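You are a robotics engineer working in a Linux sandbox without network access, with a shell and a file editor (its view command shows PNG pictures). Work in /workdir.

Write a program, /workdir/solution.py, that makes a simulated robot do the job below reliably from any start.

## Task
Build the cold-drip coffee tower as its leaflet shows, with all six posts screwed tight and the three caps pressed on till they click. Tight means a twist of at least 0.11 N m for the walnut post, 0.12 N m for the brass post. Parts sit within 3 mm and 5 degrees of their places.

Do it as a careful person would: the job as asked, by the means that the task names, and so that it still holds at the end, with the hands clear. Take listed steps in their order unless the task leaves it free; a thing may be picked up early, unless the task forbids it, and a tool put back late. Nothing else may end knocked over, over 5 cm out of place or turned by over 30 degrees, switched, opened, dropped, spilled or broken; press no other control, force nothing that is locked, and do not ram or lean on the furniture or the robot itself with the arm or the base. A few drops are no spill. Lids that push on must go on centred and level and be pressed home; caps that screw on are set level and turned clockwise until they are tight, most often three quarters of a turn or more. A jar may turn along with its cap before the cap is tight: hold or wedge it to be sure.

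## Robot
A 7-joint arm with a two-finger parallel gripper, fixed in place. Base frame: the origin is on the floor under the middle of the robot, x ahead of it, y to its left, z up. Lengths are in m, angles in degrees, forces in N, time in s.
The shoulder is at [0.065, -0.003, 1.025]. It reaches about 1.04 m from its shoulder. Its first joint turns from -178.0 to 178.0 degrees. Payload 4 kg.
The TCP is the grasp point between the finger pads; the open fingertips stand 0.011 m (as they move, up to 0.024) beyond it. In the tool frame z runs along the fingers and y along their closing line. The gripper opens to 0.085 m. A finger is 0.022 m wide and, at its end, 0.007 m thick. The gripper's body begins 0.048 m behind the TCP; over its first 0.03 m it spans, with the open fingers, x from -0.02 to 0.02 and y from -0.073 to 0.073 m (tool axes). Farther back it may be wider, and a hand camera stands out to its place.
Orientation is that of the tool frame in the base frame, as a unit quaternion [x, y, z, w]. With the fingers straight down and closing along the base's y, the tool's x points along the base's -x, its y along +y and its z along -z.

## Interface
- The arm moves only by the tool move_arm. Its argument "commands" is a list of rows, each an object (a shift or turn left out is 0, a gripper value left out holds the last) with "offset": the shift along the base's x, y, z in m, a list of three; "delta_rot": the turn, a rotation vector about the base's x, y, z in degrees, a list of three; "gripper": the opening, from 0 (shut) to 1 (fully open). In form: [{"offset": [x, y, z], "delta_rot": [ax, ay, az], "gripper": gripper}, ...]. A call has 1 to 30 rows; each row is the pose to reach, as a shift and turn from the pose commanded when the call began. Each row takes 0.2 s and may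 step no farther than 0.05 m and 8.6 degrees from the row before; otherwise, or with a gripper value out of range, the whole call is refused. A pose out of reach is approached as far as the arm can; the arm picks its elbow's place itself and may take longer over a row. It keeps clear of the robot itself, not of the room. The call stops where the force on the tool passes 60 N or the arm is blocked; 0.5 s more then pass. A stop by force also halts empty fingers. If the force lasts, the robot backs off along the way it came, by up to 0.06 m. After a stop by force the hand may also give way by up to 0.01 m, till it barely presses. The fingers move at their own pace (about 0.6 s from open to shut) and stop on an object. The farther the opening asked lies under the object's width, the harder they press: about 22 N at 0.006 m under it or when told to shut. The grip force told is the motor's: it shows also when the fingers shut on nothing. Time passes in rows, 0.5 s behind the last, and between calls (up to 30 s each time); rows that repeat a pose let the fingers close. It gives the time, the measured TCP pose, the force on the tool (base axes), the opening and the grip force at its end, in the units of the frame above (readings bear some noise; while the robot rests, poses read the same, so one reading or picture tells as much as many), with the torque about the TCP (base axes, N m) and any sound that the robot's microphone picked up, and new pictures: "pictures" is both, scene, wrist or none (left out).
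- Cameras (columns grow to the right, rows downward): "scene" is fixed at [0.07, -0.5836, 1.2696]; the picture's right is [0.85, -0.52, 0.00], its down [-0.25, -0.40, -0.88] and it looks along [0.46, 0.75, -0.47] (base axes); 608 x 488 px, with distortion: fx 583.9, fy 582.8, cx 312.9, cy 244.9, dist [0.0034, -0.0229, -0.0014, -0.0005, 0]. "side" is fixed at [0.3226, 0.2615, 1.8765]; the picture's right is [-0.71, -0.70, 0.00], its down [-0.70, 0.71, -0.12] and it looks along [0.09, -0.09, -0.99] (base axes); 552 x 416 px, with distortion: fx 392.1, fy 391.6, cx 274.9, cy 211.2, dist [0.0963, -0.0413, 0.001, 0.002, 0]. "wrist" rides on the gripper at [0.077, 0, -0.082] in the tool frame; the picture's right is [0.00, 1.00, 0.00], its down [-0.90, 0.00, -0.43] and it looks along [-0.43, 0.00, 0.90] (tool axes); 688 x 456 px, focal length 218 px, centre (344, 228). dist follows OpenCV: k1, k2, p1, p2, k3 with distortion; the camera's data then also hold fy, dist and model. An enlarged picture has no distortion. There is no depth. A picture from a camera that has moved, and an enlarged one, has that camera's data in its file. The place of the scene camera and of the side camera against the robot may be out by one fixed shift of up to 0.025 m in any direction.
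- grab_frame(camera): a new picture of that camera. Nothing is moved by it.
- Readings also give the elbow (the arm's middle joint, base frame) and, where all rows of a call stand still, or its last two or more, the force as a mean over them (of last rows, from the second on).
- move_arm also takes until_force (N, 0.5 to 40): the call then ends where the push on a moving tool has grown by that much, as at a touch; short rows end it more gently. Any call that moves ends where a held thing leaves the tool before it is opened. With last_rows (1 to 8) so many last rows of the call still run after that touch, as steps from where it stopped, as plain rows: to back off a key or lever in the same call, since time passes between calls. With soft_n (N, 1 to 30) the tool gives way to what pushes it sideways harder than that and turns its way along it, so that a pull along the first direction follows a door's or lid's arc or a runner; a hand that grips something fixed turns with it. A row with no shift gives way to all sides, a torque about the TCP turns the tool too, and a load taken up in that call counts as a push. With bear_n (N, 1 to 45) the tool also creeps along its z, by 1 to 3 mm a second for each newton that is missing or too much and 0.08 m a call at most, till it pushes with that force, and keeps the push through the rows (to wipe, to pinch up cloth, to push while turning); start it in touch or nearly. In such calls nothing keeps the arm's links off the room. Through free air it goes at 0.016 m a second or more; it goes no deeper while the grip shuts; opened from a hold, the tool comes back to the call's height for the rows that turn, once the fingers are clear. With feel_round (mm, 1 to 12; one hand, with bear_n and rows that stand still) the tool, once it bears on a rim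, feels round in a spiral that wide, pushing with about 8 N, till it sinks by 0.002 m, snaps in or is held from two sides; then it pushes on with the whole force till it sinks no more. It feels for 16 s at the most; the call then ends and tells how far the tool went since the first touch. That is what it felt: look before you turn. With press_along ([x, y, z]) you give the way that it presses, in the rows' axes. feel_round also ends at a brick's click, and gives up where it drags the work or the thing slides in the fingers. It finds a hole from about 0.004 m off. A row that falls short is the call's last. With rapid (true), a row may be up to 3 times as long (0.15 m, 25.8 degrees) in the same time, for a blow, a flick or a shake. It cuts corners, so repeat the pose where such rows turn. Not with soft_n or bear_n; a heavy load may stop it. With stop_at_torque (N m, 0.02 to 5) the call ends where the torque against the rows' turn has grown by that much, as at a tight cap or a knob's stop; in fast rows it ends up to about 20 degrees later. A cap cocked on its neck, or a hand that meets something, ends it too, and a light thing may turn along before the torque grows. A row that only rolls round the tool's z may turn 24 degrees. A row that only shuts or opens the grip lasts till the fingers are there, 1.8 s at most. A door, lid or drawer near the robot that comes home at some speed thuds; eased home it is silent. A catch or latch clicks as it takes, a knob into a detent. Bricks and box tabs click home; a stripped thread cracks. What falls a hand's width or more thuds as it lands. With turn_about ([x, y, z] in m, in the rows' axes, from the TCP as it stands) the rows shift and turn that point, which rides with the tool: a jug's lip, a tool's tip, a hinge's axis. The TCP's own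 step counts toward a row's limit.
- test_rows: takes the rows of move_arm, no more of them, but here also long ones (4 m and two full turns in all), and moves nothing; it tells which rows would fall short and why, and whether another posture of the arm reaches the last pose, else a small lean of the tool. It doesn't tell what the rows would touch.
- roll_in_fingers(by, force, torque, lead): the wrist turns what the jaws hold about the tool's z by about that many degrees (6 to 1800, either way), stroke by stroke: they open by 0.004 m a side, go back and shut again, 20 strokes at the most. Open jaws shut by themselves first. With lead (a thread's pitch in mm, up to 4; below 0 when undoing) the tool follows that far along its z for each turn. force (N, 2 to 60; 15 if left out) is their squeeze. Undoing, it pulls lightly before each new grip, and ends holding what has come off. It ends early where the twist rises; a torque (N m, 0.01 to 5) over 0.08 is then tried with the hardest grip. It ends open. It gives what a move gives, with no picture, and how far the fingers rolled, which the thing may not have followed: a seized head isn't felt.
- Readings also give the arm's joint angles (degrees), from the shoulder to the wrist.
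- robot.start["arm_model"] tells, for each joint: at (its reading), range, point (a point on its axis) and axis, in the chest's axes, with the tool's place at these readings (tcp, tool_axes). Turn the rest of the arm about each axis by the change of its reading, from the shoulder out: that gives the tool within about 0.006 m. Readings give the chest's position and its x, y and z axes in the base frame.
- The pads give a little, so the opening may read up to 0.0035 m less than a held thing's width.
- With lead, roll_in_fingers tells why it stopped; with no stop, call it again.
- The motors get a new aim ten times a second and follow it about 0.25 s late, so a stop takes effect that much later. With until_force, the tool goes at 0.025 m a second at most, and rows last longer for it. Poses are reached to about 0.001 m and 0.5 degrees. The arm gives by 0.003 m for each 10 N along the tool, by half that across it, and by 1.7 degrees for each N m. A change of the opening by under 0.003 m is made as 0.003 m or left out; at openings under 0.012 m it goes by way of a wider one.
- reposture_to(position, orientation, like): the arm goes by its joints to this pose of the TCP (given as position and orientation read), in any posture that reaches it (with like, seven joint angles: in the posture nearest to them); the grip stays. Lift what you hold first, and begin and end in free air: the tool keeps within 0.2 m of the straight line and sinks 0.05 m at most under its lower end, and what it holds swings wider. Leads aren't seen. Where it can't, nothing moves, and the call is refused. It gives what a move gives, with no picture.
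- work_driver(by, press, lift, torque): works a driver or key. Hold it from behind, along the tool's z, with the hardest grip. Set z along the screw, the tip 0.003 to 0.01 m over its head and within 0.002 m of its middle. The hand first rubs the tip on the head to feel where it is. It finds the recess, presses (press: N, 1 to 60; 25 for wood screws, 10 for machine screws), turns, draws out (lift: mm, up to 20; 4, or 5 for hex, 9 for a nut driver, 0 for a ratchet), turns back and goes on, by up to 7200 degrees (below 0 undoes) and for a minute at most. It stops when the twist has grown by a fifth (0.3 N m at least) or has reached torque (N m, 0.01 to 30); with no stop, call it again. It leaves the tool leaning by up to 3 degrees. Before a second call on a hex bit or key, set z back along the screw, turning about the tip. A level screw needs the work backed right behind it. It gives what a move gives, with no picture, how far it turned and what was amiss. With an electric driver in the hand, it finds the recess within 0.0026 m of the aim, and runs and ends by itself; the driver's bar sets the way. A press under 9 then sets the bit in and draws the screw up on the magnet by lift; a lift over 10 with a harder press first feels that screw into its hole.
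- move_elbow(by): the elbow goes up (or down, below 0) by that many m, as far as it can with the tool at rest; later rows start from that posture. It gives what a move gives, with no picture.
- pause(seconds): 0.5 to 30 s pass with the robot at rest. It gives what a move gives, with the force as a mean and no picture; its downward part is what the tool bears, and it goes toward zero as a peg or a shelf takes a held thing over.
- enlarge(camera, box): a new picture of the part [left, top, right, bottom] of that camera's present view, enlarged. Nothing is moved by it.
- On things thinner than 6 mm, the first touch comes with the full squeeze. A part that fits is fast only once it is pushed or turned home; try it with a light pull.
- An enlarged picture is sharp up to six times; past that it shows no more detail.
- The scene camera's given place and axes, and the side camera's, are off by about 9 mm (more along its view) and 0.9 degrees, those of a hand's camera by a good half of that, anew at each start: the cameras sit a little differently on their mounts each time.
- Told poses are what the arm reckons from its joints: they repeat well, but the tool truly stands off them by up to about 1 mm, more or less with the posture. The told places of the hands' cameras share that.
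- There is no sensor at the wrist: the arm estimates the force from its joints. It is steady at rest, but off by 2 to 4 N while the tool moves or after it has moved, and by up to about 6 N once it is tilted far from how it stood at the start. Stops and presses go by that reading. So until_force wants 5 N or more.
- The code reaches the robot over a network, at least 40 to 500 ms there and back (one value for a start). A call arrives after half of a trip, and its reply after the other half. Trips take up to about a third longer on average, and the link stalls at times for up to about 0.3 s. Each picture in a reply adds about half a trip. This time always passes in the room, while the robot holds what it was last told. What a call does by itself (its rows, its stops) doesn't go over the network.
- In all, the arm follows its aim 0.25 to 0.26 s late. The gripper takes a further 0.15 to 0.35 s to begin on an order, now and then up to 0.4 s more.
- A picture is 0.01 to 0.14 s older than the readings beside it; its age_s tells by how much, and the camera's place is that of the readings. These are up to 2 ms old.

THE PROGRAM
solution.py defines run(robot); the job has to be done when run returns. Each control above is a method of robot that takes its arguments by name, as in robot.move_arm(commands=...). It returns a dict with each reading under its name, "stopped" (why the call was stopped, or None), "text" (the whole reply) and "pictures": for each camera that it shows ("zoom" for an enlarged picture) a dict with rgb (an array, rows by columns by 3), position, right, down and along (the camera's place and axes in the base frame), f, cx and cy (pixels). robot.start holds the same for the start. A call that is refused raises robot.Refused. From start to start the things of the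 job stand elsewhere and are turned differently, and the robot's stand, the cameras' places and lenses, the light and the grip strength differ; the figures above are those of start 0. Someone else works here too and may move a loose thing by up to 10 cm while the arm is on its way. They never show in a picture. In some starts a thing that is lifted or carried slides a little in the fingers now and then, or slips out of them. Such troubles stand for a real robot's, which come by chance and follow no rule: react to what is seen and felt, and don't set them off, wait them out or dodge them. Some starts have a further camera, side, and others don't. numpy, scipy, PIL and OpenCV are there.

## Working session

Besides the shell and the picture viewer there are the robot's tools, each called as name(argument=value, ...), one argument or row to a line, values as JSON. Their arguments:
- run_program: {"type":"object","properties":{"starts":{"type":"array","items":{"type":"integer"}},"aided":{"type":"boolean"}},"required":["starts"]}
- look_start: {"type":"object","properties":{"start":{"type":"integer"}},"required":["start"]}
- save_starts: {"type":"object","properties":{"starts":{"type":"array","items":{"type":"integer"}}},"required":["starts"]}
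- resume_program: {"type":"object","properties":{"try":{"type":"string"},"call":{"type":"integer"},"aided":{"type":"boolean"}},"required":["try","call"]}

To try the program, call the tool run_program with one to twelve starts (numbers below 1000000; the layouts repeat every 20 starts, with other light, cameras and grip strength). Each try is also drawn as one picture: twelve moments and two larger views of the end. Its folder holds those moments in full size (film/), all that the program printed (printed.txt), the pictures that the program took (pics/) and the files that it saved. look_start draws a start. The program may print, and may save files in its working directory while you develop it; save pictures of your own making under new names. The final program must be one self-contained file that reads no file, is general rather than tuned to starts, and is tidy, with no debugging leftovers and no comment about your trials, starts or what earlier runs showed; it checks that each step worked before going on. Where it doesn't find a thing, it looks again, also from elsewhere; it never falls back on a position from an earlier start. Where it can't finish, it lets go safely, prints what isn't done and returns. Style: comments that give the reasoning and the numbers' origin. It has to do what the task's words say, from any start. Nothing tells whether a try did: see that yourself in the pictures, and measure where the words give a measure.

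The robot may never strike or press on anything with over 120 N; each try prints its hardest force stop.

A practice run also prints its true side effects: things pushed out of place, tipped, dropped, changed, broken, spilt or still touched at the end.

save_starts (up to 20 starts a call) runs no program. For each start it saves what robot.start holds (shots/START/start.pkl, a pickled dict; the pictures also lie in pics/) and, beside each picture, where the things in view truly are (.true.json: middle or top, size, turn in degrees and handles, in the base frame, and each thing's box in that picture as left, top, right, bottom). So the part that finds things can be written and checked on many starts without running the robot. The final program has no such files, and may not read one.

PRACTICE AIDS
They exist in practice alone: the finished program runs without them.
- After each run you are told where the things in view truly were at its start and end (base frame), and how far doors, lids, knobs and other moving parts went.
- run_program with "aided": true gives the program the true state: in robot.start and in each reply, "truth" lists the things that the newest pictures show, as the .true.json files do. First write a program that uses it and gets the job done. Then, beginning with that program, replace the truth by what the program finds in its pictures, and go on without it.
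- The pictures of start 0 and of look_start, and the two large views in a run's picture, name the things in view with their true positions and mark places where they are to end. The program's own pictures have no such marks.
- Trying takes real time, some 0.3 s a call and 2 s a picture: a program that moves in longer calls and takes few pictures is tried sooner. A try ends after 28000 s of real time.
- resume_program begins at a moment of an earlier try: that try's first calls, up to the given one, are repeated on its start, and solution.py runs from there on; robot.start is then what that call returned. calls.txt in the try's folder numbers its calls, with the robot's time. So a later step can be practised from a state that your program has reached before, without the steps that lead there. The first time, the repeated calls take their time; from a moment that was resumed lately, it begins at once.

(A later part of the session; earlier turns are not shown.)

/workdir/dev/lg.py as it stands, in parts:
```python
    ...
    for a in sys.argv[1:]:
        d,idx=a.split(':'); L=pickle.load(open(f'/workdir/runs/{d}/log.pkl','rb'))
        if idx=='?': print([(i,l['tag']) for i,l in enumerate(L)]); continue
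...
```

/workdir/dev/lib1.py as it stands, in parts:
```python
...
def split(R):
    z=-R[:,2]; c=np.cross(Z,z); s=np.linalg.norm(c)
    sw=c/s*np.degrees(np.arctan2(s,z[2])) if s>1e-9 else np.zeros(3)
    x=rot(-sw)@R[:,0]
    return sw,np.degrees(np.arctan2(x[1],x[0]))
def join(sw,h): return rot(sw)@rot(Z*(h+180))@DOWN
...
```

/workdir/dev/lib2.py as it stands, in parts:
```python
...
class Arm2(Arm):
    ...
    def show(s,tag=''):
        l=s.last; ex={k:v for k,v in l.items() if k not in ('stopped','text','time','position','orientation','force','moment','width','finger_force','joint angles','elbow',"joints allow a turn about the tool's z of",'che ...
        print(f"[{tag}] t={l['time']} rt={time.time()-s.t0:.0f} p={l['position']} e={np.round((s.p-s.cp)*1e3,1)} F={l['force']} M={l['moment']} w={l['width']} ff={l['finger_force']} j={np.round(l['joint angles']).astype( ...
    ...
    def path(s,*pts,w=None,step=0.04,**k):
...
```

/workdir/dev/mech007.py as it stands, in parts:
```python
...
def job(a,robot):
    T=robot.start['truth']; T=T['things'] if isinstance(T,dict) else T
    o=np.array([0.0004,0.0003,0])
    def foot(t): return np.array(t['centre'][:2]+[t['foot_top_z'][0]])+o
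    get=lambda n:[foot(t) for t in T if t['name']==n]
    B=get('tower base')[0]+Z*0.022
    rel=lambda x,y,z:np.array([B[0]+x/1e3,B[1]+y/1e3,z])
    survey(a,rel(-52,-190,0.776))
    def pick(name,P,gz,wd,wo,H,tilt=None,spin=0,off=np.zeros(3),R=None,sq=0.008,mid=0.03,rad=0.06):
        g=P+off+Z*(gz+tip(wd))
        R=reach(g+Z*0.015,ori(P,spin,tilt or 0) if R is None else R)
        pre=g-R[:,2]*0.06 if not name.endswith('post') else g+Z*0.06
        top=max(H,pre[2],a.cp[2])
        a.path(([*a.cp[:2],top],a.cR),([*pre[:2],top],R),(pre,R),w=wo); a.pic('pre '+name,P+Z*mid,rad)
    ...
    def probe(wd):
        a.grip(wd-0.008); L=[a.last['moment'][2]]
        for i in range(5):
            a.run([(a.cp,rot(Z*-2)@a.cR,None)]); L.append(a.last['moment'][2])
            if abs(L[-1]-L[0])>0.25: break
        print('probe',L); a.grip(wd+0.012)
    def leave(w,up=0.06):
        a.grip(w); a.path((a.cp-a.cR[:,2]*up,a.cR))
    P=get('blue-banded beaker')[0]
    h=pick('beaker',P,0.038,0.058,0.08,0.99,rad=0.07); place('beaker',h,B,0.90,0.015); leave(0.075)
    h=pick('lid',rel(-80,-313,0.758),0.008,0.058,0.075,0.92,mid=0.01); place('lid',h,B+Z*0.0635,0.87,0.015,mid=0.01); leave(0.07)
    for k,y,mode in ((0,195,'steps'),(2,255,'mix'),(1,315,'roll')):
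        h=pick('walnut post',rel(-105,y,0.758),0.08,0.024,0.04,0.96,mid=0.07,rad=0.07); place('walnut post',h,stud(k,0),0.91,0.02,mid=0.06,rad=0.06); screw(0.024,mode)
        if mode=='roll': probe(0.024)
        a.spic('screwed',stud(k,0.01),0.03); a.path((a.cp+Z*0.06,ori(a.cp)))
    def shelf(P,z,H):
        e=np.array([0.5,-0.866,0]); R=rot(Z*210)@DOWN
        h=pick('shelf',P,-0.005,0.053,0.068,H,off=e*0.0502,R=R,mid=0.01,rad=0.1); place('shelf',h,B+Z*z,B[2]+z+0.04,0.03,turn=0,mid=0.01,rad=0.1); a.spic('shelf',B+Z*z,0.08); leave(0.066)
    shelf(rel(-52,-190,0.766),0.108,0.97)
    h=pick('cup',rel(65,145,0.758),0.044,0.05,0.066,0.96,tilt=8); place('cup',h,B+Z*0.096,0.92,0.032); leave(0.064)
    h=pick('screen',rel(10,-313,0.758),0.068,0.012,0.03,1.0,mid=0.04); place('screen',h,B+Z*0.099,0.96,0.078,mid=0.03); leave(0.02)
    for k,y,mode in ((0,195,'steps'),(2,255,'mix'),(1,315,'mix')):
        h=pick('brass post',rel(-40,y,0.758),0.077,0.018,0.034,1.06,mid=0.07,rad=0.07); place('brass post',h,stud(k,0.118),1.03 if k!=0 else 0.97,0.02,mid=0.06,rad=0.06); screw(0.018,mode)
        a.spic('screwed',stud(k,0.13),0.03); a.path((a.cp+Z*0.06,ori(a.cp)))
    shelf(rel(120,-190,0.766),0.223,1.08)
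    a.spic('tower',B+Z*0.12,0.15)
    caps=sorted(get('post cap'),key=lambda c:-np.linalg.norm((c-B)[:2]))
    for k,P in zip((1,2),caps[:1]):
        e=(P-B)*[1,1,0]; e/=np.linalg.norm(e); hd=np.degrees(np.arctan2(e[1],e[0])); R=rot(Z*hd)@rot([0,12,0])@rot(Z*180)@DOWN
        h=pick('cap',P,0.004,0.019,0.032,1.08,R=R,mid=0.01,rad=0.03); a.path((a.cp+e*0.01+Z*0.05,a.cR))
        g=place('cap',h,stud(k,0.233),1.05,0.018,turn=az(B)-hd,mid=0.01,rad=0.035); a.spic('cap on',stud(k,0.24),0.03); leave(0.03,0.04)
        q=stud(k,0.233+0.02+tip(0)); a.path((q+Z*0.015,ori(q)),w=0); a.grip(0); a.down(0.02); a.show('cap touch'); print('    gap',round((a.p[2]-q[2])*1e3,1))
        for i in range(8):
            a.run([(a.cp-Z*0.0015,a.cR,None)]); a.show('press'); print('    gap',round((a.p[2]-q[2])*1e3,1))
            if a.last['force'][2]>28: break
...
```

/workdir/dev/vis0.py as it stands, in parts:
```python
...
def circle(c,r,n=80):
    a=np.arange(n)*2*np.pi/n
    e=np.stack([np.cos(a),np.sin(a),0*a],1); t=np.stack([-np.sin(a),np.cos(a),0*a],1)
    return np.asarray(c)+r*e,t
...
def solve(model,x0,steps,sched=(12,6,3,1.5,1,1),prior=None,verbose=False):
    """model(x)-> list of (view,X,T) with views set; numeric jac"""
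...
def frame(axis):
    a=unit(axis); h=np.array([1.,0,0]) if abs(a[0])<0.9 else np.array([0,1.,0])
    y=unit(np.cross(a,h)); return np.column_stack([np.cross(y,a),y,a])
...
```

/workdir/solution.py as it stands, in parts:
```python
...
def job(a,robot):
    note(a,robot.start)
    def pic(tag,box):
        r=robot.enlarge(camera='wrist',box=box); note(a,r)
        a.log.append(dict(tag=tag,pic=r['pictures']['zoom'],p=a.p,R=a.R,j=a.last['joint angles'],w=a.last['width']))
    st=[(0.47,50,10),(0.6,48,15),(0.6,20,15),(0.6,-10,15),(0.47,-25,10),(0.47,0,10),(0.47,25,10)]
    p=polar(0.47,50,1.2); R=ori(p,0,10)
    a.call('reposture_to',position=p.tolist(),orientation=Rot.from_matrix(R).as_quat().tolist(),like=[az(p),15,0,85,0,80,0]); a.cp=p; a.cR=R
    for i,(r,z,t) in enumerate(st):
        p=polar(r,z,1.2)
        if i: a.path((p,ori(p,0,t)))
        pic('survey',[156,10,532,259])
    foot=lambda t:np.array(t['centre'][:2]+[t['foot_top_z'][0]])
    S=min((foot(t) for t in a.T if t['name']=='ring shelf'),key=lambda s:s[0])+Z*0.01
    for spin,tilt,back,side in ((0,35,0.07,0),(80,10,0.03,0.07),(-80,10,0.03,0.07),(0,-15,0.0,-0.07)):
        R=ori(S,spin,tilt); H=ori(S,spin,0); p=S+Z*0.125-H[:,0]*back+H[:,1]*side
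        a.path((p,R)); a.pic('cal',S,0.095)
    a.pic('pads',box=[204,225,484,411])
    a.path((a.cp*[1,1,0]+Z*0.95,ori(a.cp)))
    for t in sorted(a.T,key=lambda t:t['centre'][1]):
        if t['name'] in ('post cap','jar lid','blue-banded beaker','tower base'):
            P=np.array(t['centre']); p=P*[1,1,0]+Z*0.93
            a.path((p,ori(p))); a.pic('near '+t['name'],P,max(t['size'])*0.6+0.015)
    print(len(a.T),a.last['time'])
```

View /workdir/pics/a.png

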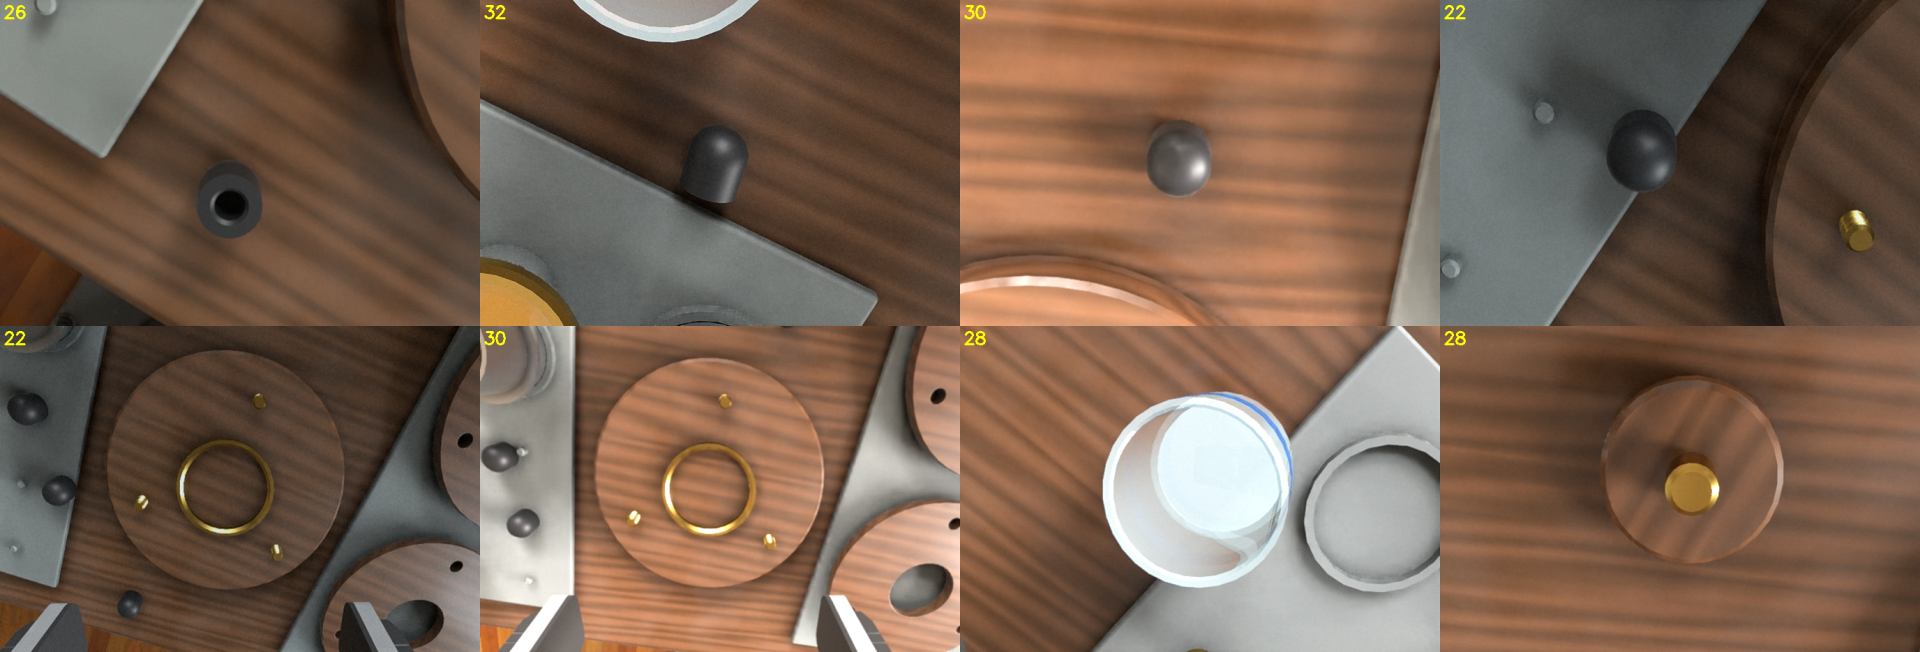

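```bash
mkdir -p /workdir/src && cd /workdir && cat > src/a_head.py <<'E'
"""Build the cold-drip coffee tower that the leaflet shows.

Every part is a solid of revolution, so one tool serves for all seeing: a part's outline is
laid on the edges in the wrist camera's pictures.  That finds the parts, calibrates the camera,
tells how a part sits in the fingers and checks each finished step.  Lengths are in m and angles
in degrees, but for the tables of shapes, which are in mm.
"""
import cv2
import numpy as np
from scipy.spatial.transform import Rotation

MM = 1e-3
UP = np.array([0.0, 0.0, 1.0])
FLAT = np.array([1.0, 1.0, 0.0])


class Trouble(Exception):
    """A step did not work; its caller looks again and tries anew, or gives up."""


# ---------------------------------------------------------------------------- geometry

def norm(v):
    return np.linalg.norm(v, axis=-1)


def unit(v):
    v = np.asarray(v, float)
    return v / np.maximum(norm(v), 1e-12)[..., None]


def wrap(angle, period=360):
    return (angle + period / 2) % period - period / 2


def turn(vector):
    """The matrix of a rotation vector."""
    return Rotation.from_rotvec(vector, degrees=True).as_matrix()


def turn_of(matrix):
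    """The rotation vector of a matrix."""
    return Rotation.from_matrix(matrix).as_rotvec(degrees=True)


def level(heading):
    """The level unit vector(s) of a heading."""
    a = np.radians(heading)
    return np.stack([np.cos(a), np.sin(a), 0 * a], -1)


def heading_of(v):
    return np.degrees(np.arctan2(v[1], v[0]))


def angle_between(a, b):
    return np.degrees(np.arctan2(norm(np.cross(a, b)), a @ b))


def swing(a, b):
    """The rotation vector that takes direction a to b by the shortest way."""
    return unit(np.cross(a, b)) * angle_between(a, b)

E
cat > src/b_shapes.py <<'E'

# ---------------------------------------------------------------------------- the parts

class Shape:
    """A solid of revolution.  Its profile runs from the foot outwards, up and back to the axis
    in rows of radius, height and the paint of the face that begins there."""

    def __init__(self, name, profile, trio=None, clear=False):
        self.name, self.trio, self.clear = name, trio, clear
        self.profile = np.array([row[:2] for row in profile], float) * MM
        self.paints = [row[2] for row in profile[:-1]]
        self.steps = np.diff(self.profile, axis=0)
        self.radius, self.height = self.profile.max(0)
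        self.size = np.hypot(2 * self.radius, self.height)
        # A rim shows where the profile bends sharply or the paint changes.
        way = unit(self.steps)
        self.rims = [i for i in range(len(way)) if self.profile[i, 0] > 0
                     and (way[i] @ way[i - 1] < 0.8 or self.paints[i] != self.paints[i - 1])]

    def hides(self, points, eye):
        """Which points the solid hides from the eye; both are in the solid's own frame."""
        ray = unit(eye - points)[:, None]
        p = points[:, None]
        (r0, z0), (dr, dz) = self.profile[:-1].T, self.steps.T
        # Each face is a cone, dz * r = dz * r0 + dr * (z - z0): a quadratic along the ray.
        offset, slope = dz * r0 + dr * (p[..., 2] - z0), dr * ray[..., 2]
        a = dz ** 2 * (ray[..., :2] ** 2).sum(-1) - slope ** 2 + 1e-18
        b = dz ** 2 * (p * ray)[..., :2].sum(-1) - offset * slope
        c = dz ** 2 * (p[..., :2] ** 2).sum(-1) - offset ** 2
        square = np.where(dz == 0, 0, b * b - a * c)
        hidden = np.zeros(len(points), bool)
        for sign in (-1, 1):
            t = (sign * np.sqrt(np.abs(square)) - b) / a
            hit = p + t[..., None] * ray
            along = ((norm(hit[..., :2]) - r0) * dr + (hit[..., 2] - z0) * dz) / (dr ** 2 + dz ** 2)
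            hidden |= ((square >= 0) & (t > 0.5 * MM) & (along > 0) & (along < 1)
                       & ((offset + slope * t) * dz >= 0)).any(1)
        return hidden

    def outline(self, eye, spacing):
        """Points and tangents of the rims and silhouettes for an eye in the solid's frame."""
        points, tangents = [], []
        for r, z in self.profile[self.rims]:
            count = max(10, int(2 * np.pi * r / spacing))
            around = np.arange(count) * 360 / count
            points.append(r * level(around) + z * UP)
            tangents.append(level(around + 90))
        for (r, z), (dr, dz) in zip(self.profile, self.steps):
            cosine = (r + dr / dz * (eye[2] - z)) / (norm(eye[:2]) + 1e-9) if dz > 0 else 1
            if abs(cosine) < 1:
                count = max(1, int(np.hypot(dr, dz) / spacing))
                share = (np.arange(count)[:, None] + 0.5) / count
                for side in (-1, 1):
                    out = level(heading_of(eye) + side * np.degrees(np.arccos(cosine)))
                    points.append(r * out + z * UP + share * (dr * out + dz * UP))
                    tangents.append(np.tile(unit(dr * out + dz * UP), (count, 1)))
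        return np.concatenate(points), np.concatenate(tangents)

    def skin(self, spacing):
        """Points spread over the faces, with their outward normals and paints."""
        points, normals, paints = [], [], []
        for (r, z), (dr, dz), paint in zip(self.profile, self.steps, self.paints):
            rings = max(1, round(np.hypot(dr, dz) / spacing))
            for share in (np.arange(rings) + 0.5) / rings:
                count = max(5, round(2 * np.pi * (r + share * dr) / spacing))
                out = level((np.arange(count) + share * rings / 2) * 360 / count)
                points.append((r + share * dr) * out + (z + share * dz) * UP)
                normals.append(unit(dz * out - dr * UP))
                paints += [paint] * count
        return np.concatenate(points), np.concatenate(normals), np.array(paints)


# The parts' sizes, measured in calibrated close-up pictures.  "trio" is a feature that stands
# three times on the circle of the posts.
POST_CIRCLE = 61 * MM
STUD = Shape("stud", [(3.6, 22, "brass"), (3.6, 34, "brass"), (0, 34)])
HOLE = Shape("hole", [(4.8, 10, None), (0, 10)])
BASE = Shape("base", [(0, 0, "wood"), (85, 0, "wood"), (85, 19.5, "wood"), (82.5, 22, "wood"),
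                      (34.5, 22, "brass"), (34.5, 27, "brass"), (29.7, 27, "brass"),
                      (29.7, 22, "wood"), (0, 22)], trio=STUD)
SHELF = Shape("shelf", [(26.1, 0, "wood"), (76.75, 0, "wood"), (76.75, 10, "wood"),
                        (26.1, 10, "wood"), (26.1, 0)], trio=HOLE)
BEAKER = Shape("beaker", [(0, 0, "glass"), (29, 0, "glass"), (29, 28, "blue"), (29, 42, "glass"),
                          (29, 70, "glass"), (26.5, 70, "glass"), (26.5, 3, "glass"), (0, 3)])
LID = Shape("beaker lid", [(11, 0, "blue"), (25.4, 0, "blue"), (25.4, 6.5, "blue"), (29, 6.5, "blue"),
                           (29, 16.5, "blue"), (11, 16.5, None), (11, 0)])
CUP = Shape("filter cup", [(0, 0, "steel"), (25, 0, "steel"), (25, 22, "steel"), (31, 22, "steel"),
                           (31, 26, "steel"), (25, 26, "steel"), (25, 70, "steel"),
                           (22.7, 70, "steel"), (22.7, 3, "steel"), (0, 3)])
SCREEN = Shape("drip screen", [(0, 0, "white"), (21, 0, "white"), (21, 3, "white"), (6, 3, "white"),
                               (6, 83, "white"), (0, 83)])
JAR = Shape("jar", [(0, 0, "amber"), (25, 0, "amber"), (25, 39, "amber"), (31, 39, "amber"),
                    (31, 43, "amber"), (28, 43, "amber"), (28, 95, "amber"), (25.5, 95, "amber"),
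                    (25.5, 43, "amber"), (0, 43)])
JAR_LID = Shape("jar lid", [(0, 0, "wood"), (25, 0, "wood"), (25, 7, "wood"), (29, 7, "wood"),
                            (29, 15, "wood"), (27, 17, "wood"), (8, 17, "brass"), (8, 32, "brass"),
                            (0, 32)])
WALNUT_POST = Shape("walnut post", [(0, 0, "wood"), (12, 0, "wood"), (12, 108, "wood"),
                                    (3.6, 108, "brass"), (3.6, 130, "brass"), (0, 130)])
BRASS_POST = Shape("brass post", [(0, 0, "brass"), (9, 0, "brass"), (9, 105, "brass"),
                                  (3.6, 105, "brass"), (3.6, 123, "brass"), (0, 123)])
CAP = Shape("cap", [(0, 12, "black"), (4.2, 12, "black"), (4.2, 0, "black"), (9.5, 0, "black"),
                    (9.5, 12, "black"), (8.8, 15.1, "black"), (6.7, 17.7, "black"),
                    (3.6, 19.4, "black"), (0, 20)])


class Thing:
    """A shape at a pose: the middle of its foot, and its axes (z runs from foot to top)."""

    def __init__(self, shape, foot, axes=np.eye(3)):
        self.shape, self.foot, self.axes = shape, np.array(foot, float), np.array(axes)

    @property
    def axis(self):
        return self.axes[:, 2]

    @property
    def middle(self):
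        return self.foot + self.axis * self.shape.height / 2

    @property
    def tilt(self):
        return angle_between(self.axis, UP)

    def copy(self):
        return Thing(self.shape, self.foot, self.axes)

    def local(self, points):
        return (points - self.foot) @ self.axes

    def world(self, points):
        return self.foot + points @ self.axes.T

    def move(self, shift, rotation):
        """Shift the thing and turn it about its middle."""
        middle = self.middle + shift
        self.axes = turn(rotation) @ self.axes
        self.foot = middle - self.axis * self.shape.height / 2

    def pieces(self):
        """The thing itself and its three studs or holes."""
        places = self.world(POST_CIRCLE * level(np.arange(3) * 120)) if self.shape.trio else []
        return [self] + [Thing(self.shape.trio, place, self.axes) for place in places]

    def hides(self, points, eye):
        hidden = np.zeros(len(points), bool)
        near = norm(np.cross(self.middle - eye, unit(points - eye))) < self.shape.size / 2
        if near.any():
            hidden[near] = self.shape.hides(self.local(points[near]), self.local(eye))
        return hidden

E
cat > src/c_see.py <<'E'

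# ---------------------------------------------------------------------------- seeing

class Camera:
    """What has been learnt of the wrist camera: its shift and turn on the mount, in its own
    axes, and the gains that bring its colours to a common scale."""

    def __init__(self):
        self.shift, self.twist, self.gain = np.zeros(3), np.eye(3), np.ones(3)


class View:
    """One picture with its camera's pose."""

    def __init__(self, picture, camera, hand=None):
        self.camera, self.hand, self.rgb = camera, hand, picture["rgb"]
        # The told centre counts from the pixels' corner, numpy from their middle.
        self.focal, self.centre = picture["f"], np.array([picture["cx"], picture["cy"]]) - 0.5
        told = np.column_stack([picture[k] for k in ("right", "down", "along")])
        self.told_axes = Rotation.from_matrix(told).as_matrix()
        self.told_eye = np.array(picture["position"], float)
        self.smooth = cv2.GaussianBlur(self.rgb.astype(np.float32), (0, 0), 0.8)

    @property
    def eye(self):
        return self.told_eye + self.told_axes @ self.camera.shift

    @property
    def axes(self):
        return self.told_axes @ self.camera.twist

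    def project(self, points):
        q = (points - self.eye) @ self.axes
        return self.centre + self.focal * q[..., :2] / np.maximum(q[..., 2:], 0.01)

    def inside(self, pixels, border=3):
        height, width = self.rgb.shape[:2]
        u, v = pixels[..., 0], pixels[..., 1]
        return (u > border) & (u < width - 1 - border) & (v > border) & (v < height - 1 - border)

    def pixel_size(self, point):
        return max(0.01, (point - self.eye) @ self.axes[:, 2]) / self.focal

    def sees(self, points, blockers):
        seen = self.inside(self.project(points))
        for blocker in blockers + ([self.hand] if self.hand else []):
            if seen.any():
                seen[seen] = ~blocker.hides(points[seen], self.eye)
        return seen

    def outline(self, thing, others, spacing):
        """The thing's visible edge points, and their normals in the picture."""
        points, tangents = [], []
        for piece in thing.pieces():
            p, t = piece.shape.outline(piece.local(self.eye), spacing)
            points.append(piece.world(p))
            tangents.append(t @ piece.axes.T)
        points, tangents = np.concatenate(points), np.concatenate(tangents)
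        seen = self.sees(points, [thing] + [o for o in others if o is not thing])
        points, tangents = points[seen], tangents[seen]
        way = unit(self.project(points + 0.1 * MM * tangents) - self.project(points))
        return points, way[:, ::-1] * [1, -1]

    def edges(self, points, normals, reach):
        """Offsets (pixels) and strengths (0 to 1) of the edges met along each normal."""
        steps = np.arange(-np.ceil(reach) - 1, np.ceil(reach) + 1.1, 0.5)
        line = self.project(points)[:, None] + steps[:, None] * normals[:, None]
        sideways = normals[:, None, ::-1] * [1, -1]
        colours = sum(cv2.remap(self.smooth, (line + k * sideways).astype(np.float32), None,
                                cv2.INTER_LINEAR, borderMode=cv2.BORDER_REPLICATE)
                      for k in (-1.5, 0, 1.5)) / 3
        slope = norm(colours[:, 2:] - colours[:, :-2])
        before, here, after = slope[:, :-2], slope[:, 1:-1], slope[:, 2:]
        offsets = steps[2:-2] + 0.25 * (before - after) / np.minimum(before - 2 * here + after, -1e-6)
        # Wood grain changes by under 4 % a pixel and the parts' edges by more, in any light.
        contrast = here / (norm(colours[:, 2:-2]) + 30)
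        peaks = (here > before) & (here >= after)
        return np.where(peaks, offsets, 0), peaks * contrast ** 3 / (contrast ** 3 + 0.04 ** 3)


def freedom(shift, tilt=0.0, yaw=0.0, axes=np.eye(3)):
    """How far a fit may be expected to move a thing: shifts (mm) along the axes, turns about
    the first two and about the third.  The columns are twists of one standard deviation."""
    spread = np.r_[np.ones(3) * shift * MM, np.radians(np.r_[np.ones(2) * tilt, yaw])]
    return np.kron(np.eye(2), axes) * spread


def fit(views, free, others=(), start=3.0, calibrate=False):
    """Move things, given as {thing: freedom}, till their outlines lie on the pictures' edges.

    Each outline point is drawn to the edges within a window that narrows from `start` (mm) to
    a pixel.  With `calibrate` the camera's mount is adjusted too."""
    others = list(free) + [o for o in others if o not in free]
    count = 6 * len(free) + 6
    mount = freedom(5, 0.6, 0.6) * calibrate                # as the robot's description tells
    total, window = np.zeros(count), start * MM
    for window in list(window / 1.6 ** np.arange(np.log(start / 0.3) / np.log(1.6))) + [0.3 * MM] * 2:
        terms = []
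        for view in views:
            for i, (thing, give) in enumerate(free.items()):
                pixel = view.pixel_size(thing.middle)
                points, normals = view.outline(thing, others, max(3 * pixel, thing.shape.size / 60))
                if not len(points):
                    continue
                width = max(0.8, window / pixel)
                # How many pixels a point moves along its normal for each m that it moves in space.
                q = (points - view.eye) @ view.axes
                rate = np.c_[normals, -(normals * q[:, :2]).sum(1) / q[:, 2]] * view.focal / q[:, 2:]
                world = rate @ view.axes.T
                rows = np.zeros((len(points), count))
                rows[:, 6 * i:6 * i + 6] = np.c_[world, np.cross(points - thing.middle, world)] @ give
                rows[:, -6:] = -np.c_[rate, np.cross(q, rate)] @ mount
                terms.append((rows, *view.edges(points, normals, 2.5 * width), width))
        step = np.zeros(count)
        for _ in range(6):
            matrix, vector = np.eye(count), -total
            for rows, offsets, strengths, width in terms:
                pull = strengths * np.exp(-0.5 * ((offsets - (rows @ step)[:, None]) / width) ** 2)
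                aim = (pull * offsets).sum(1) / (pull.sum(1) + 1e-9)
                # Neighbours err alike, so a point counts as if it were two windows unsure.
                weight = pull.sum(1) / (pull.sum(1) + 0.3) / (2 * width) ** 2
                matrix = matrix + rows.T @ (rows * weight[:, None])
                vector = vector + rows.T @ (weight * aim)
            step = np.linalg.solve(matrix, vector)
        total += step
        for i, (thing, give) in enumerate(free.items()):
            twist = give @ step[6 * i:6 * i + 6]
            thing.move(twist[:3], np.degrees(twist[3:]))
        if calibrate:
            camera, twist = views[0].camera, mount @ step[-6:]
            camera.shift = camera.shift + camera.twist @ twist[:3]
            camera.twist = camera.twist @ turn(np.degrees(twist[3:]))


def edge_match(views, thing, others=()):
    """The share of the thing's visible outline that lies on edges, and its length in pixels."""
    matches = [np.zeros(0)]
    for view in views:
        pixel = view.pixel_size(thing.middle)
        points, normals = view.outline(thing, list(others), 3 * pixel)
        if len(points):
            width = max(0.8, 0.4 * MM / pixel)
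            offsets, strengths = view.edges(points, normals, 2 * width)
            matches.append((strengths * np.exp(-0.5 * (offsets / width) ** 2)).max(1))
    matches = np.concatenate(matches)
    return matches.sum() / (len(matches) + 5), 3 * len(matches)

E
cat > dev/ld.py <<'E'
import sys,pickle,glob,time,os
import numpy as np
np.set_printoptions(suppress=True,linewidth=170,precision=2)
for f in sorted(glob.glob('/workdir/src/[a-y]_*.py')): exec(compile(open(f).read(),f,'exec'))
NAMES={'tower base':BASE,'ring shelf':SHELF,'blue-banded beaker':BEAKER,'beaker lid':LID,'steel filter cup':CUP,'drip screen':SCREEN,'amber water jar':JAR,'jar lid':JAR_LID,'walnut post':WALNUT_POST,'brass post':BRASS_POST,'post cap':CAP}
def truth_things(T):
    out=[]
    for t in T:
        s=NAMES[t['name']]; th=Thing(s,t['centre'][:2]+[t['foot_top_z'][0]]); th.ttilt=t['tilt']; th.centre=np.array(t['centre']); out.append(th)
    return out
def load(d):
    L=pickle.load(open(d+'/log.pkl','rb'))
    if os.path.exists(d+'/truth.pkl'): T=pickle.load(open(d+'/truth.pkl','rb'))
    else:
        import json; T=json.load(open(f"/workdir/shots/{int(d.split('start')[-1])%20}/pics/000_scene.true.json"))['things']
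    return L,truth_things(T)
def draw(v,things,others=None,scale=1,crop=None):
    im=cv2.resize(v.rgb[...,::-1].copy(),None,fx=scale,fy=scale,interpolation=cv2.INTER_CUBIC)
    for t in things:
        P,_=v.outline(t,list(things if others is None else others),6*v.pixel_size(t.middle)/scale)
        for u in v.project(P): cv2.circle(im,(int((u[0]+.5)*scale*16-8),int((u[1]+.5)*scale*16-8)),12,(0,255,0),-1,cv2.LINE_AA,4)
    return im
def sheet(ims,out='/workdir/pics/a.png',cols=4,w=480):
    ims=[cv2.resize(i,(w,int(w*0.663)),interpolation=cv2.INTER_AREA) for i in ims]
    while len(ims)%cols: ims.append(ims[0]*0)
    cv2.imwrite(out,np.vstack([np.hstack(ims[i:i+cols]) for i in range(0,len(ims),cols)]))
def lab(im,t):
    im=np.ascontiguousarray(im); cv2.putText(im,t,(5,25),0,0.8,(0,255,255),2); return im
E
cat > dev/t1.py <<'E'
from ld import *
CAM={}
for d in sorted(glob.glob('/workdir/runs/00[78]_*')):
    L,T=load(d); cam=Camera(); t0=time.time()
    V=[View(l['pic'],cam) for l in L if l['tag']=='cal']
    S=min((t for t in T if t.shape is SHELF),key=lambda t:t.foot[0]); s=S.copy()
    fit(V,{s:freedom(5,0,5)},T[:0],start=6,calibrate=True)
    c1=np.r_[cam.shift*1e3,np.radians(turn_of(cam.twist))*1e3]
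    VS=[View(l['pic'],cam) for l in L if l['tag']=='survey']
    fit(V+VS,{s:freedom(5,0,5)},[t for t in T if t is not S],start=1,calibrate=True)
    c2=np.r_[cam.shift*1e3,np.radians(turn_of(cam.twist))*1e3]
    print(d[-11:],c1,c2-c1,(s.foot-S.foot)*1e3,turn_of(s.axes)[2].round(2),np.round([edge_match([v],s)[0] for v in V],2),round(time.time()-t0,1))
    CAM[d]=(cam.shift,cam.twist)
pickle.dump(CAM,open('/workdir/dev/cams.pkl','wb'))
E
cd dev; python3 t1.py
```

```text
Traceback (most recent call last):
  File "/workdir/dev/t1.py", line 7, in <module>
    fit(V,{s:freedom(5,0,5)},T[:0],start=6,calibrate=True)
    ~~~^^^^^^^^^^^^^^^^^^^^^^^^^^^^^^^^^^^^^^^^^^^^^^^^^^^
  File "/workdir/src/c_see.py", line 102, in fit
    points, normals = view.outline(thing, others, max(3 * pixel, thing.shape.size / 60))
                      ~~~~~~~~~~~~^^^^^^^^^^^^^^^^^^^^^^^^^^^^^^^^^^^^^^^^^^^^^^^^^^^^^^
  File "/workdir/src/c_see.py", line 55, in outline
    p, t = piece.shape.outline(piece.local(self.eye), spacing)
           ~~~~~~~~~~~~~~~~~~~^^^^^^^^^^^^^^^^^^^^^^^^^^^^^^^^
  File "/workdir/src/b_shapes.py", line 57, in outline
    return np.concatenate(points), np.concatenate(tangents)
           ~~~~~~~~~~~~~~^^^^^^^^
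ValueError: need at least one array to concatenate
```

```bash
cd /workdir; python3 - <<'E'
s=open('src/b_shapes.py').read()
s=s.replace("and (way[i] @ way[i - 1] < 0.8 or","and (i == 0 or way[i] @ way[i - 1] < 0.8 or")
open('src/b_shapes.py','w').write(s)
E
cd dev; python3 t1.py
```

```text
/007_start0 [-0.99  2.27 -3.22 -0.7  12.78  1.97] [-0.19 -0.26 -0.15 -1.35  0.79  0.39] [ 0.76  0.48 -0.3 ] 0.03 [0.83 0.82 0.84 0.77] 0.4
007_start14 [ 2.67  2.27  4.52 -6.44  4.3  -7.09] [ 0.01  0.14 -0.02  0.51 -0.71  3.06] [-0.91 -0.56 -0.66] 0.13 [0.79 0.83 0.83 0.73] 0.5
007_start18 [ -0.97   1.35  -5.05  -5.82 -11.27  14.59] [-1.31  0.01 -0.26 -0.34  7.47 -8.94] [-1.04 -1.11 -0.56] -0.19 [0.81 0.76 0.76 0.75] 0.4
/007_start5 [ 4.16  1.96  2.08  3.88 -5.82 -4.8 ] [-0.14 -0.29 -0.09 -1.45 -0.49  5.21] [ 0.2  -0.39 -0.74] 0.03 [0.8  0.82 0.8  0.78] 0.5
008_start21 [-1.1   0.57  8.23 16.53 -5.02 -2.16] [ 0.12 -0.67  0.06 -2.68 -0.37 -0.68] [-0.57  0.47 -1.02] 0.01 [0.7  0.75 0.79 0.7 ] 0.4
008_start22 [ 8.91  2.59  2.63 -0.2   7.27  3.51] [ 0.28 -1.04  0.16 -3.84 -0.84 -1.73] [ 0.42 -0.84 -0.91] 0.0 [0.72 0.79 0.81 0.69] 0.4
008_start23 [-1.44  6.89 -5.97  1.75  0.19  4.66] [-0.04 -0.74 -0.   -2.83  0.31 -0.64] [-0.57 -0.64 -0.83] -0.08 [0.81 0.8  0.81 0.77] 0.4
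008_start26 [  1.97  -5.52 -10.56  10.29   4.61   5.55] [ 0.64 -0.95  0.11 -3.68 -2.5  -0.34] [ 0.31  0.92 -1.48] 0.07 [0.75 0.74 0.72 0.65] 0.5
008_start28 [-1.69  2.66  0.92 -7.41  0.34 -9.42] [ 0.19 -0.52  0.02 -2.14 -0.82  0.09] [ 0.82 -1.39 -0.85] -0.08 [0.8  0.77 0.81 0.75] 0.4
008_start30 [ 6.64  5.13 -8.03  9.57  6.73 -0.92] [-0.93 -1.3  -0.01 -4.85  3.71 -0.84] [-0.72  0.62 -0.82] -0.1 [0.68 0.7  0.75 0.54] 0.4
008_start32 [  1.54   3.77 -11.71  -2.32  -0.88  -5.97] [ 0.16 -2.   -0.03 -7.5  -0.58  0.25] [ 1.02  0.7  -1.25] -0.13 [0.84 0.77 0.81 0.74] 0.4
008_start33 [ 3.    4.79  4.35 -9.29  1.94 -5.21] [ 0.06 -0.19 -0.03 -0.83 -0.34  0.39] [ 1.12 -1.06 -0.98] 0.03 [0.72 0.71 0.74 0.68] 0.4
008_start35 [ 0.25 -6.12 -5.26  2.94 -4.53  1.87] [ 0.35  0.48 -0.72  0.31 -1.9   2.79] [ 0.31 -0.4  -1.04] 0.07 [0.29 0.82 0.83 0.71] 0.4
008_start36 [ 1.15 -0.12 -4.83  3.77  3.54 -4.88] [ 0.23 -0.95 -0.03 -3.61 -0.88  0.34] [-0.9   0.29 -1.7 ] 0.03 [0.83 0.79 0.83 0.76] 0.4
008_start37 [-1.71  3.45  9.98  7.47 -6.16 -8.43] [-0.23 -0.5  -0.08 -2.35  0.78  1.21] [-0.3  -0.79 -0.71] 0.08 [0.82 0.8  0.81 0.71] 0.4
008_start39 [-0.48  0.16 -0.02  3.23 -4.68 -0.7 ] [-0.13 -0.38  0.01 -1.51  0.53  0.09] [-0.07  0.36 -1.39] -0.06 [0.85 0.83 0.85 0.76] 0.4
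```

```bash
cd /workdir/dev; cat > t2.py <<'E'
from ld import *
CAM=pickle.load(open('cams.pkl','rb'))
d='/workdir/runs/007_start5'; L,T=load(d); cam=Camera(); cam.shift,cam.twist=CAM[d]
print([(i,l['tag']) for i,l in enumerate(L) if 'jar' in l['tag'] or 'tower' in l['tag']])
ims=[]
for l in L:
    if l['tag'] in('pre jar','lift jar','jar','hover jar'):
        ims.append(lab(l['pic']['rgb'][...,::-1],l['tag']))
ims.append(L[-1]['pic']['rgb'][...,::-1])
L2,_=load('/workdir/runs/007_start18')
ims+= [l['pic']['rgb'][...,::-1] for l in L2 if l['tag']=='cap pressed']
sheet(ims,cols=3,w=600)
E
python3 t2.py
```

```text
[(55, 'tower'), (61, 'pre jar'), (62, 'lift jar'), (63, 'jar'), (64, 'hover jar'), (65, 'pre jar lid'), (66, 'lift jar lid'), (67, 'hover jar lid'), (68, 'tower')]
```

View /workdir/pics/a.png

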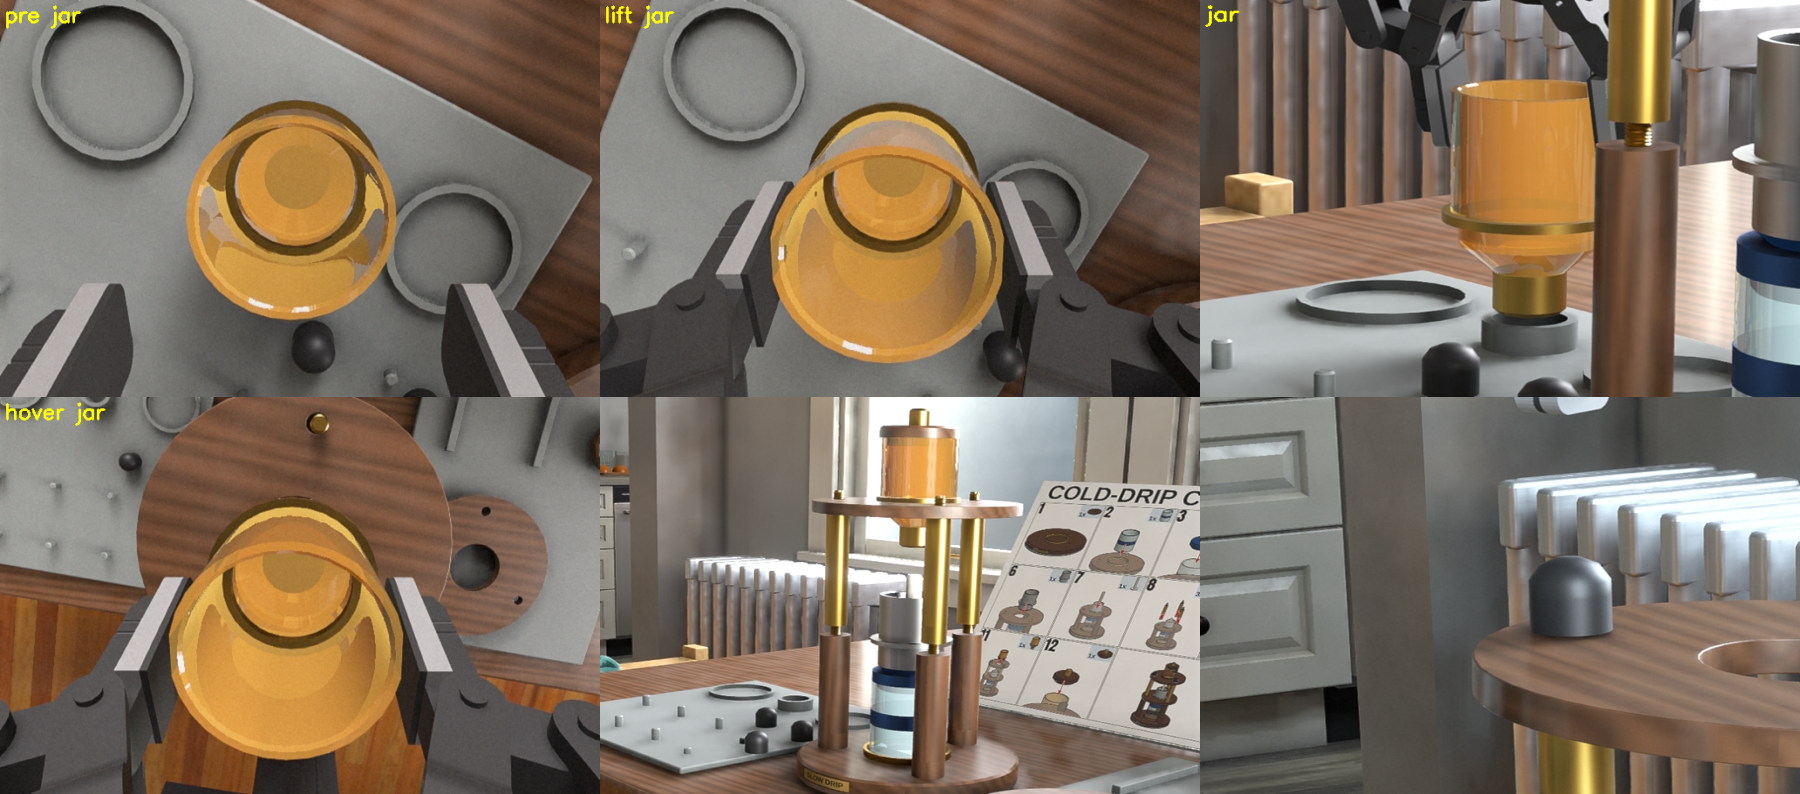

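```bash
cd /workdir; python3 - <<'E'
s=open('src/b_shapes.py').read()
a=s.index('JAR = Shape'); b=s.index('JAR_LID = Shape')
s=s[:a]+'''JAR = Shape("jar", [(0, 0, "brass"), (14, 0, "brass"), (14, 16, "amber"), (25, 29, "amber"),
                    (25, 40, "brass"), (31, 40, "brass"), (31, 44, "brass"), (28, 44, "amber"),
                    (28, 95, "amber"), (25.5, 95, "amber"), (25.5, 44, "amber"), (0, 44)])
'''+s[b:]
a=s.index('CAP = Shape'); b=s.index('class Thing')
s=s[:a]+'''CAP = Shape("cap", [(0, 12, "black"), (4.2, 12, "black"), (4.2, 0, "black"), (9.5, 0, "black"),
                    (9.5, 12, "black"), (8.6, 15.5, "black"), (6.6, 18.3, "black"),
                    (3.6, 20, "black"), (0, 20)])


'''+s[b:]
open('src/b_shapes.py','w').write(s)
E
cd dev; cat > t3.py <<'E'
from ld import *
CAM=pickle.load(open('cams.pkl','rb'))
PRE={'beaker':BEAKER,'lid':LID,'walnut post':WALNUT_POST,'brass post':BRASS_POST,'shelf':SHELF,'cup':CUP,'screen':SCREEN,'jar':JAR,'jar lid':JAR_LID,'cap':CAP}
obs={}
for d in sorted(CAM):
    L,T=load(d); cam=Camera(); cam.shift,cam.twist=CAM[d]
    VS=[View(l['pic'],cam) for l in L if l['tag'] in('survey','cal')]
    for t in T:
        if t.ttilt: continue
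        V=[]
        for l in L:
            if l['tag'].startswith('near') or (l['tag'].startswith('pre') and PRE[l['tag'][4:]] is t.shape):
                if l['tag'].startswith('pre') and (norm((l['P']-t.foot)[:2])>0.01): continue
                V.append(View(l['pic'],cam))
        V=[v for v in V+VS if v.inside(v.project(t.middle))]
        obs.setdefault(t.shape,[]).append((t,V,T))
for sh,O in obs.items():
    for t,V,T in O: fit(V,{t:freedom([2,2,0.01],0,1)},T,start=2)
    O=[o for o in O if edge_match(o[1],o[0],o[2])[0]>0.3]
    m0=np.mean([edge_match(V,t,T)[0] for t,V,T in O])
    p0=sh.profile.copy(); rs=np.unique(p0[:,0]); zs=np.unique(p0[:,1]); ri=np.searchsorted(rs,p0[:,0]); zi=np.searchsorted(zs,p0[:,1]); r0,z0=rs.copy(),zs.copy()
    for win in (0.8,0.6,0.4,0.3,0.3):
        n=len(rs)+len(zs); H=np.eye(n)*3/MM**2; g=-H@np.r_[rs-r0,zs-z0]
        for t,V,T in O:
            for v in V:
                px=v.pixel_size(t.middle); P,N=v.outline(t,T,max(3*px,sh.size/60))
                if not len(P): continue
                w=max(0.8,win*MM/px); off,st=v.edges(P,N,2.5*w); pull=st*np.exp(-.5*(off/w)**2); aim=(pull*off).sum(1)/(pull.sum(1)+1e-9); W=pull.sum(1)/(pull.sum(1)+.3)/(2*w)**2
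                q=t.local(P); rad=unit(q*FLAT)@t.axes.T
                jr=((v.project(P+rad*1e-5)-v.project(P))*N).sum(1)*1e5; jz=((v.project(P+t.axis*1e-5)-v.project(P))*N).sum(1)*1e5
                J=np.c_[(abs(norm(q[:,:2])[:,None]-rs)<1e-6)*jr[:,None],(abs(q[:,2:]-zs)<1e-6)*jz[:,None]]
                H+=J.T@(J*W[:,None]); g+=J.T@(W*aim)
        x=np.linalg.solve(H,g); rs=rs+x[:len(rs)]; zs=zs+x[len(rs):]; zs[0]=0
        sh.profile=np.c_[rs[ri],zs[zi]]; sh.steps=np.diff(sh.profile,axis=0)
        for t,V,T in O: fit(V,{t:freedom([2,2,0.01],0,1)},T,start=0.5)
    sd=np.sqrt(np.diag(np.linalg.inv(H)))*1e3
    print(sh.name,len(O),round(m0,2),np.mean([edge_match(V,t,T)[0] for t,V,T in O]).round(2),'r',' '.join(f'{a*1e3:.1f}>{b*1e3:.2f}({s:.2f})' for a,b,s in zip(r0,rs,sd) if s<.5),' z',' '.join(f'{a*1e3:.1f}>{b*1e3:.2f}({s:.2f})' for a,b,s in zip(z0,zs,sd[len(rs):]) if s<.5),flush=True)
E
time python3 t3.py
```

```text
base 16 0.54 0.63 r 29.7>29.74(0.02) 34.5>33.61(0.02) 82.5>83.90(0.02) 85.0>84.57(0.02)  z 0.0>0.00(0.20) 19.5>18.24(0.10) 22.0>20.89(0.05) 27.0>25.11(0.06)
shelf 32 0.64 0.7 r 26.1>26.05(0.01) 76.8>76.81(0.01)  z 0.0>0.00(0.04) 10.0>8.95(0.02)
beaker 14 0.63 0.72 r 26.5>25.83(0.02) 29.0>29.03(0.01)  z 0.0>0.00(0.20) 3.0>3.97(0.17) 28.0>29.18(0.17) 42.0>42.67(0.16) 70.0>68.88(0.05)
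beaker lid 16 0.7 0.77 r 11.0>10.73(0.02) 25.4>23.94(0.10) 29.0>28.97(0.01)  z 0.0>0.00(0.08) 6.5>6.20(0.05) 16.5>16.12(0.02)
filter cup 16 0.49 0.56 r 22.7>21.91(0.03) 25.0>24.84(0.02) 31.0>30.96(0.03)  z 0.0>0.00(0.19) 3.0>4.31(0.17) 22.0>24.15(0.18) 26.0>28.43(0.11) 70.0>68.54(0.06)
drip screen 16 0.66 0.67 r 6.0>5.93(0.02) 21.0>21.14(0.02)  z 0.0>0.00(0.12) 3.0>3.43(0.05) 83.0>81.24(0.21)
jar 16 0.58 0.62 r 14.0>13.28(0.30) 25.0>24.54(0.35) 25.5>25.12(0.03) 28.0>27.90(0.02) 31.0>30.94(0.03)  z 40.0>41.08(0.18) 44.0>42.54(0.10) 95.0>94.24(0.06)
jar lid 16 0.59 0.67 r 8.0>7.95(0.02) 25.0>25.01(0.31) 27.0>26.93(0.02) 29.0>28.88(0.01)  z 0.0>0.00(0.36) 7.0>6.40(0.11) 15.0>14.07(0.05) 17.0>16.72(0.05) 32.0>29.22(0.08)
walnut post 48 0.6 0.63 r 3.6>3.55(0.02) 12.0>11.70(0.01)  z 0.0>0.00(0.18) 108.0>107.19(0.08) 130.0>130.52(0.12)
brass post 31 0.64 0.7 r 3.6>3.31(0.03) 9.0>8.59(0.02)  z 0.0>0.00(0.25) 105.0>103.76(0.10) 123.0>121.73(0.13)
cap 30 0.76 0.75 r 9.5>9.33(0.02)  z 0.0>0.00(0.09)
real	2m54.677s
user	2m51.678s
sys	0m3.045s
```

```bash
cd /workdir; for s in 5 14 18; do grep -A1 -E "^\[(down|cap touch)" runs/007_start$s/printed.txt | grep -oE "^\[[a-z ]+\]|gap.*|F=\[[^]]*\]" | tr '\n' ' ' | sed 's/\[down /\n/g; s/F=\[[^,]*,[^,]*,/F/g' | tr '\n' '|'; echo; done; ls runs/007_start5/film | head -20; grep -E "^\[roll" runs/007_start5/printed.txt | head -2 | cut -c1-420
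```

```text
|beaker] F 1.0] gap 0.4 |lid] F 1.2] gap 0.6 |walnut post] F 1.1] gap 3.7 |walnut post] F 1.2] gap 4.2 |walnut post] F 0.7] gap 4.0 |shelf] F 1.0] gap -4.8 |cup] F 0.3] gap -3.8 |screen] F -0.4] gap -4.7 |brass post] F 1.4] gap 3.8 |brass post] F 1.5] gap 4.4 |brass post] F 1.4] gap 4.2 |shelf] F 1.6] gap 1.0 |cap] F 1.7] gap -2.6 [cap touch] F 1.0] gap -5.2 |jar] F 4.0] gap -1.1 |jar lid] F 1.6] gap -1.3 
|beaker] F 2.0] gap 0.3 |lid] F 1.6] gap -0.6 |walnut post] F 1.2] gap 3.7 |walnut post] F 1.2] gap 19.0 |walnut post] F 2.4] gap 4.9 |shelf] F 2.3] gap 0.6 |cup] F 1.2] gap -30.7 |screen] F 0.7] gap -64.5 |brass post] F 1.0] gap -16.7 |brass post] F 1.1] gap -15.3 |brass post] F 1.2] gap 4.8 |shelf] F -1.6] gap 14.7 |cap] F 1.5] gap 7.8 [cap touch] F 2.2] gap -12.0 |jar] F 0.8] gap -11.7 |jar lid] F 1.3] gap -11.4 
|beaker] F -0.8] gap 0.5 |lid] F 4.6] gap -0.7 |walnut post] F -0.5] gap 3.4 |walnut post] F -0.4] gap 4.5 |walnut post] F -0.1] gap 3.9 |shelf] F -0.5] gap 5.9 |cup] F -1.0] gap -35.4 |screen] F 0.9] gap -61.9 |brass post] F -0.1] gap -13.4 |brass post] F -0.2] gap -12.8 |brass post] F -0.3] gap 3.6 |shelf] F 4.7] gap -1.6 |cap] F 3.1] gap 2.6 [cap touch] F 2.6] gap 1.8 |jar] F 2.3] gap -2.6 |jar lid] F 2.9] gap -3.1 
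00_0s.png
01_27s.png
02_54s.png
03_90s.png
04_115s.png
05_148s.png
06_187s.png
07_242s.png
08_357s.png
09_499s.png
10_619s.png
11_774s.png
[roll] t=242.3 rt=496 p=[0.5894, 0.0475, 0.8773] e=[0. 0. 0.] F=[0.6, 0.0, -0.2] M=[-0.02, 0.14, 0.01] w=0.0356 ff=0.0 j=[-12  43 -30  82  23  62 -13] stop=the twist at the wrist rose to the torque asked for {'mean force': [0.6, 0.0, -0.27], 'fingers rolled': 172.0, 'strokes': 3}
[roll] t=321.7 rt=675 p=[0.5891, 0.1533, 0.8764] e=[0. 0. 0.] F=[0.5, 0.1, -0.2] M=[0.01, 0.18, 0.02] w=0.0356 ff=0.0 j=[  38   45   40   80  -30   65 -167] stop=None {'mean force': [0.56, 0.13, -0.18], 'fingers rolled': 910.0, 'strokes': 6}
```

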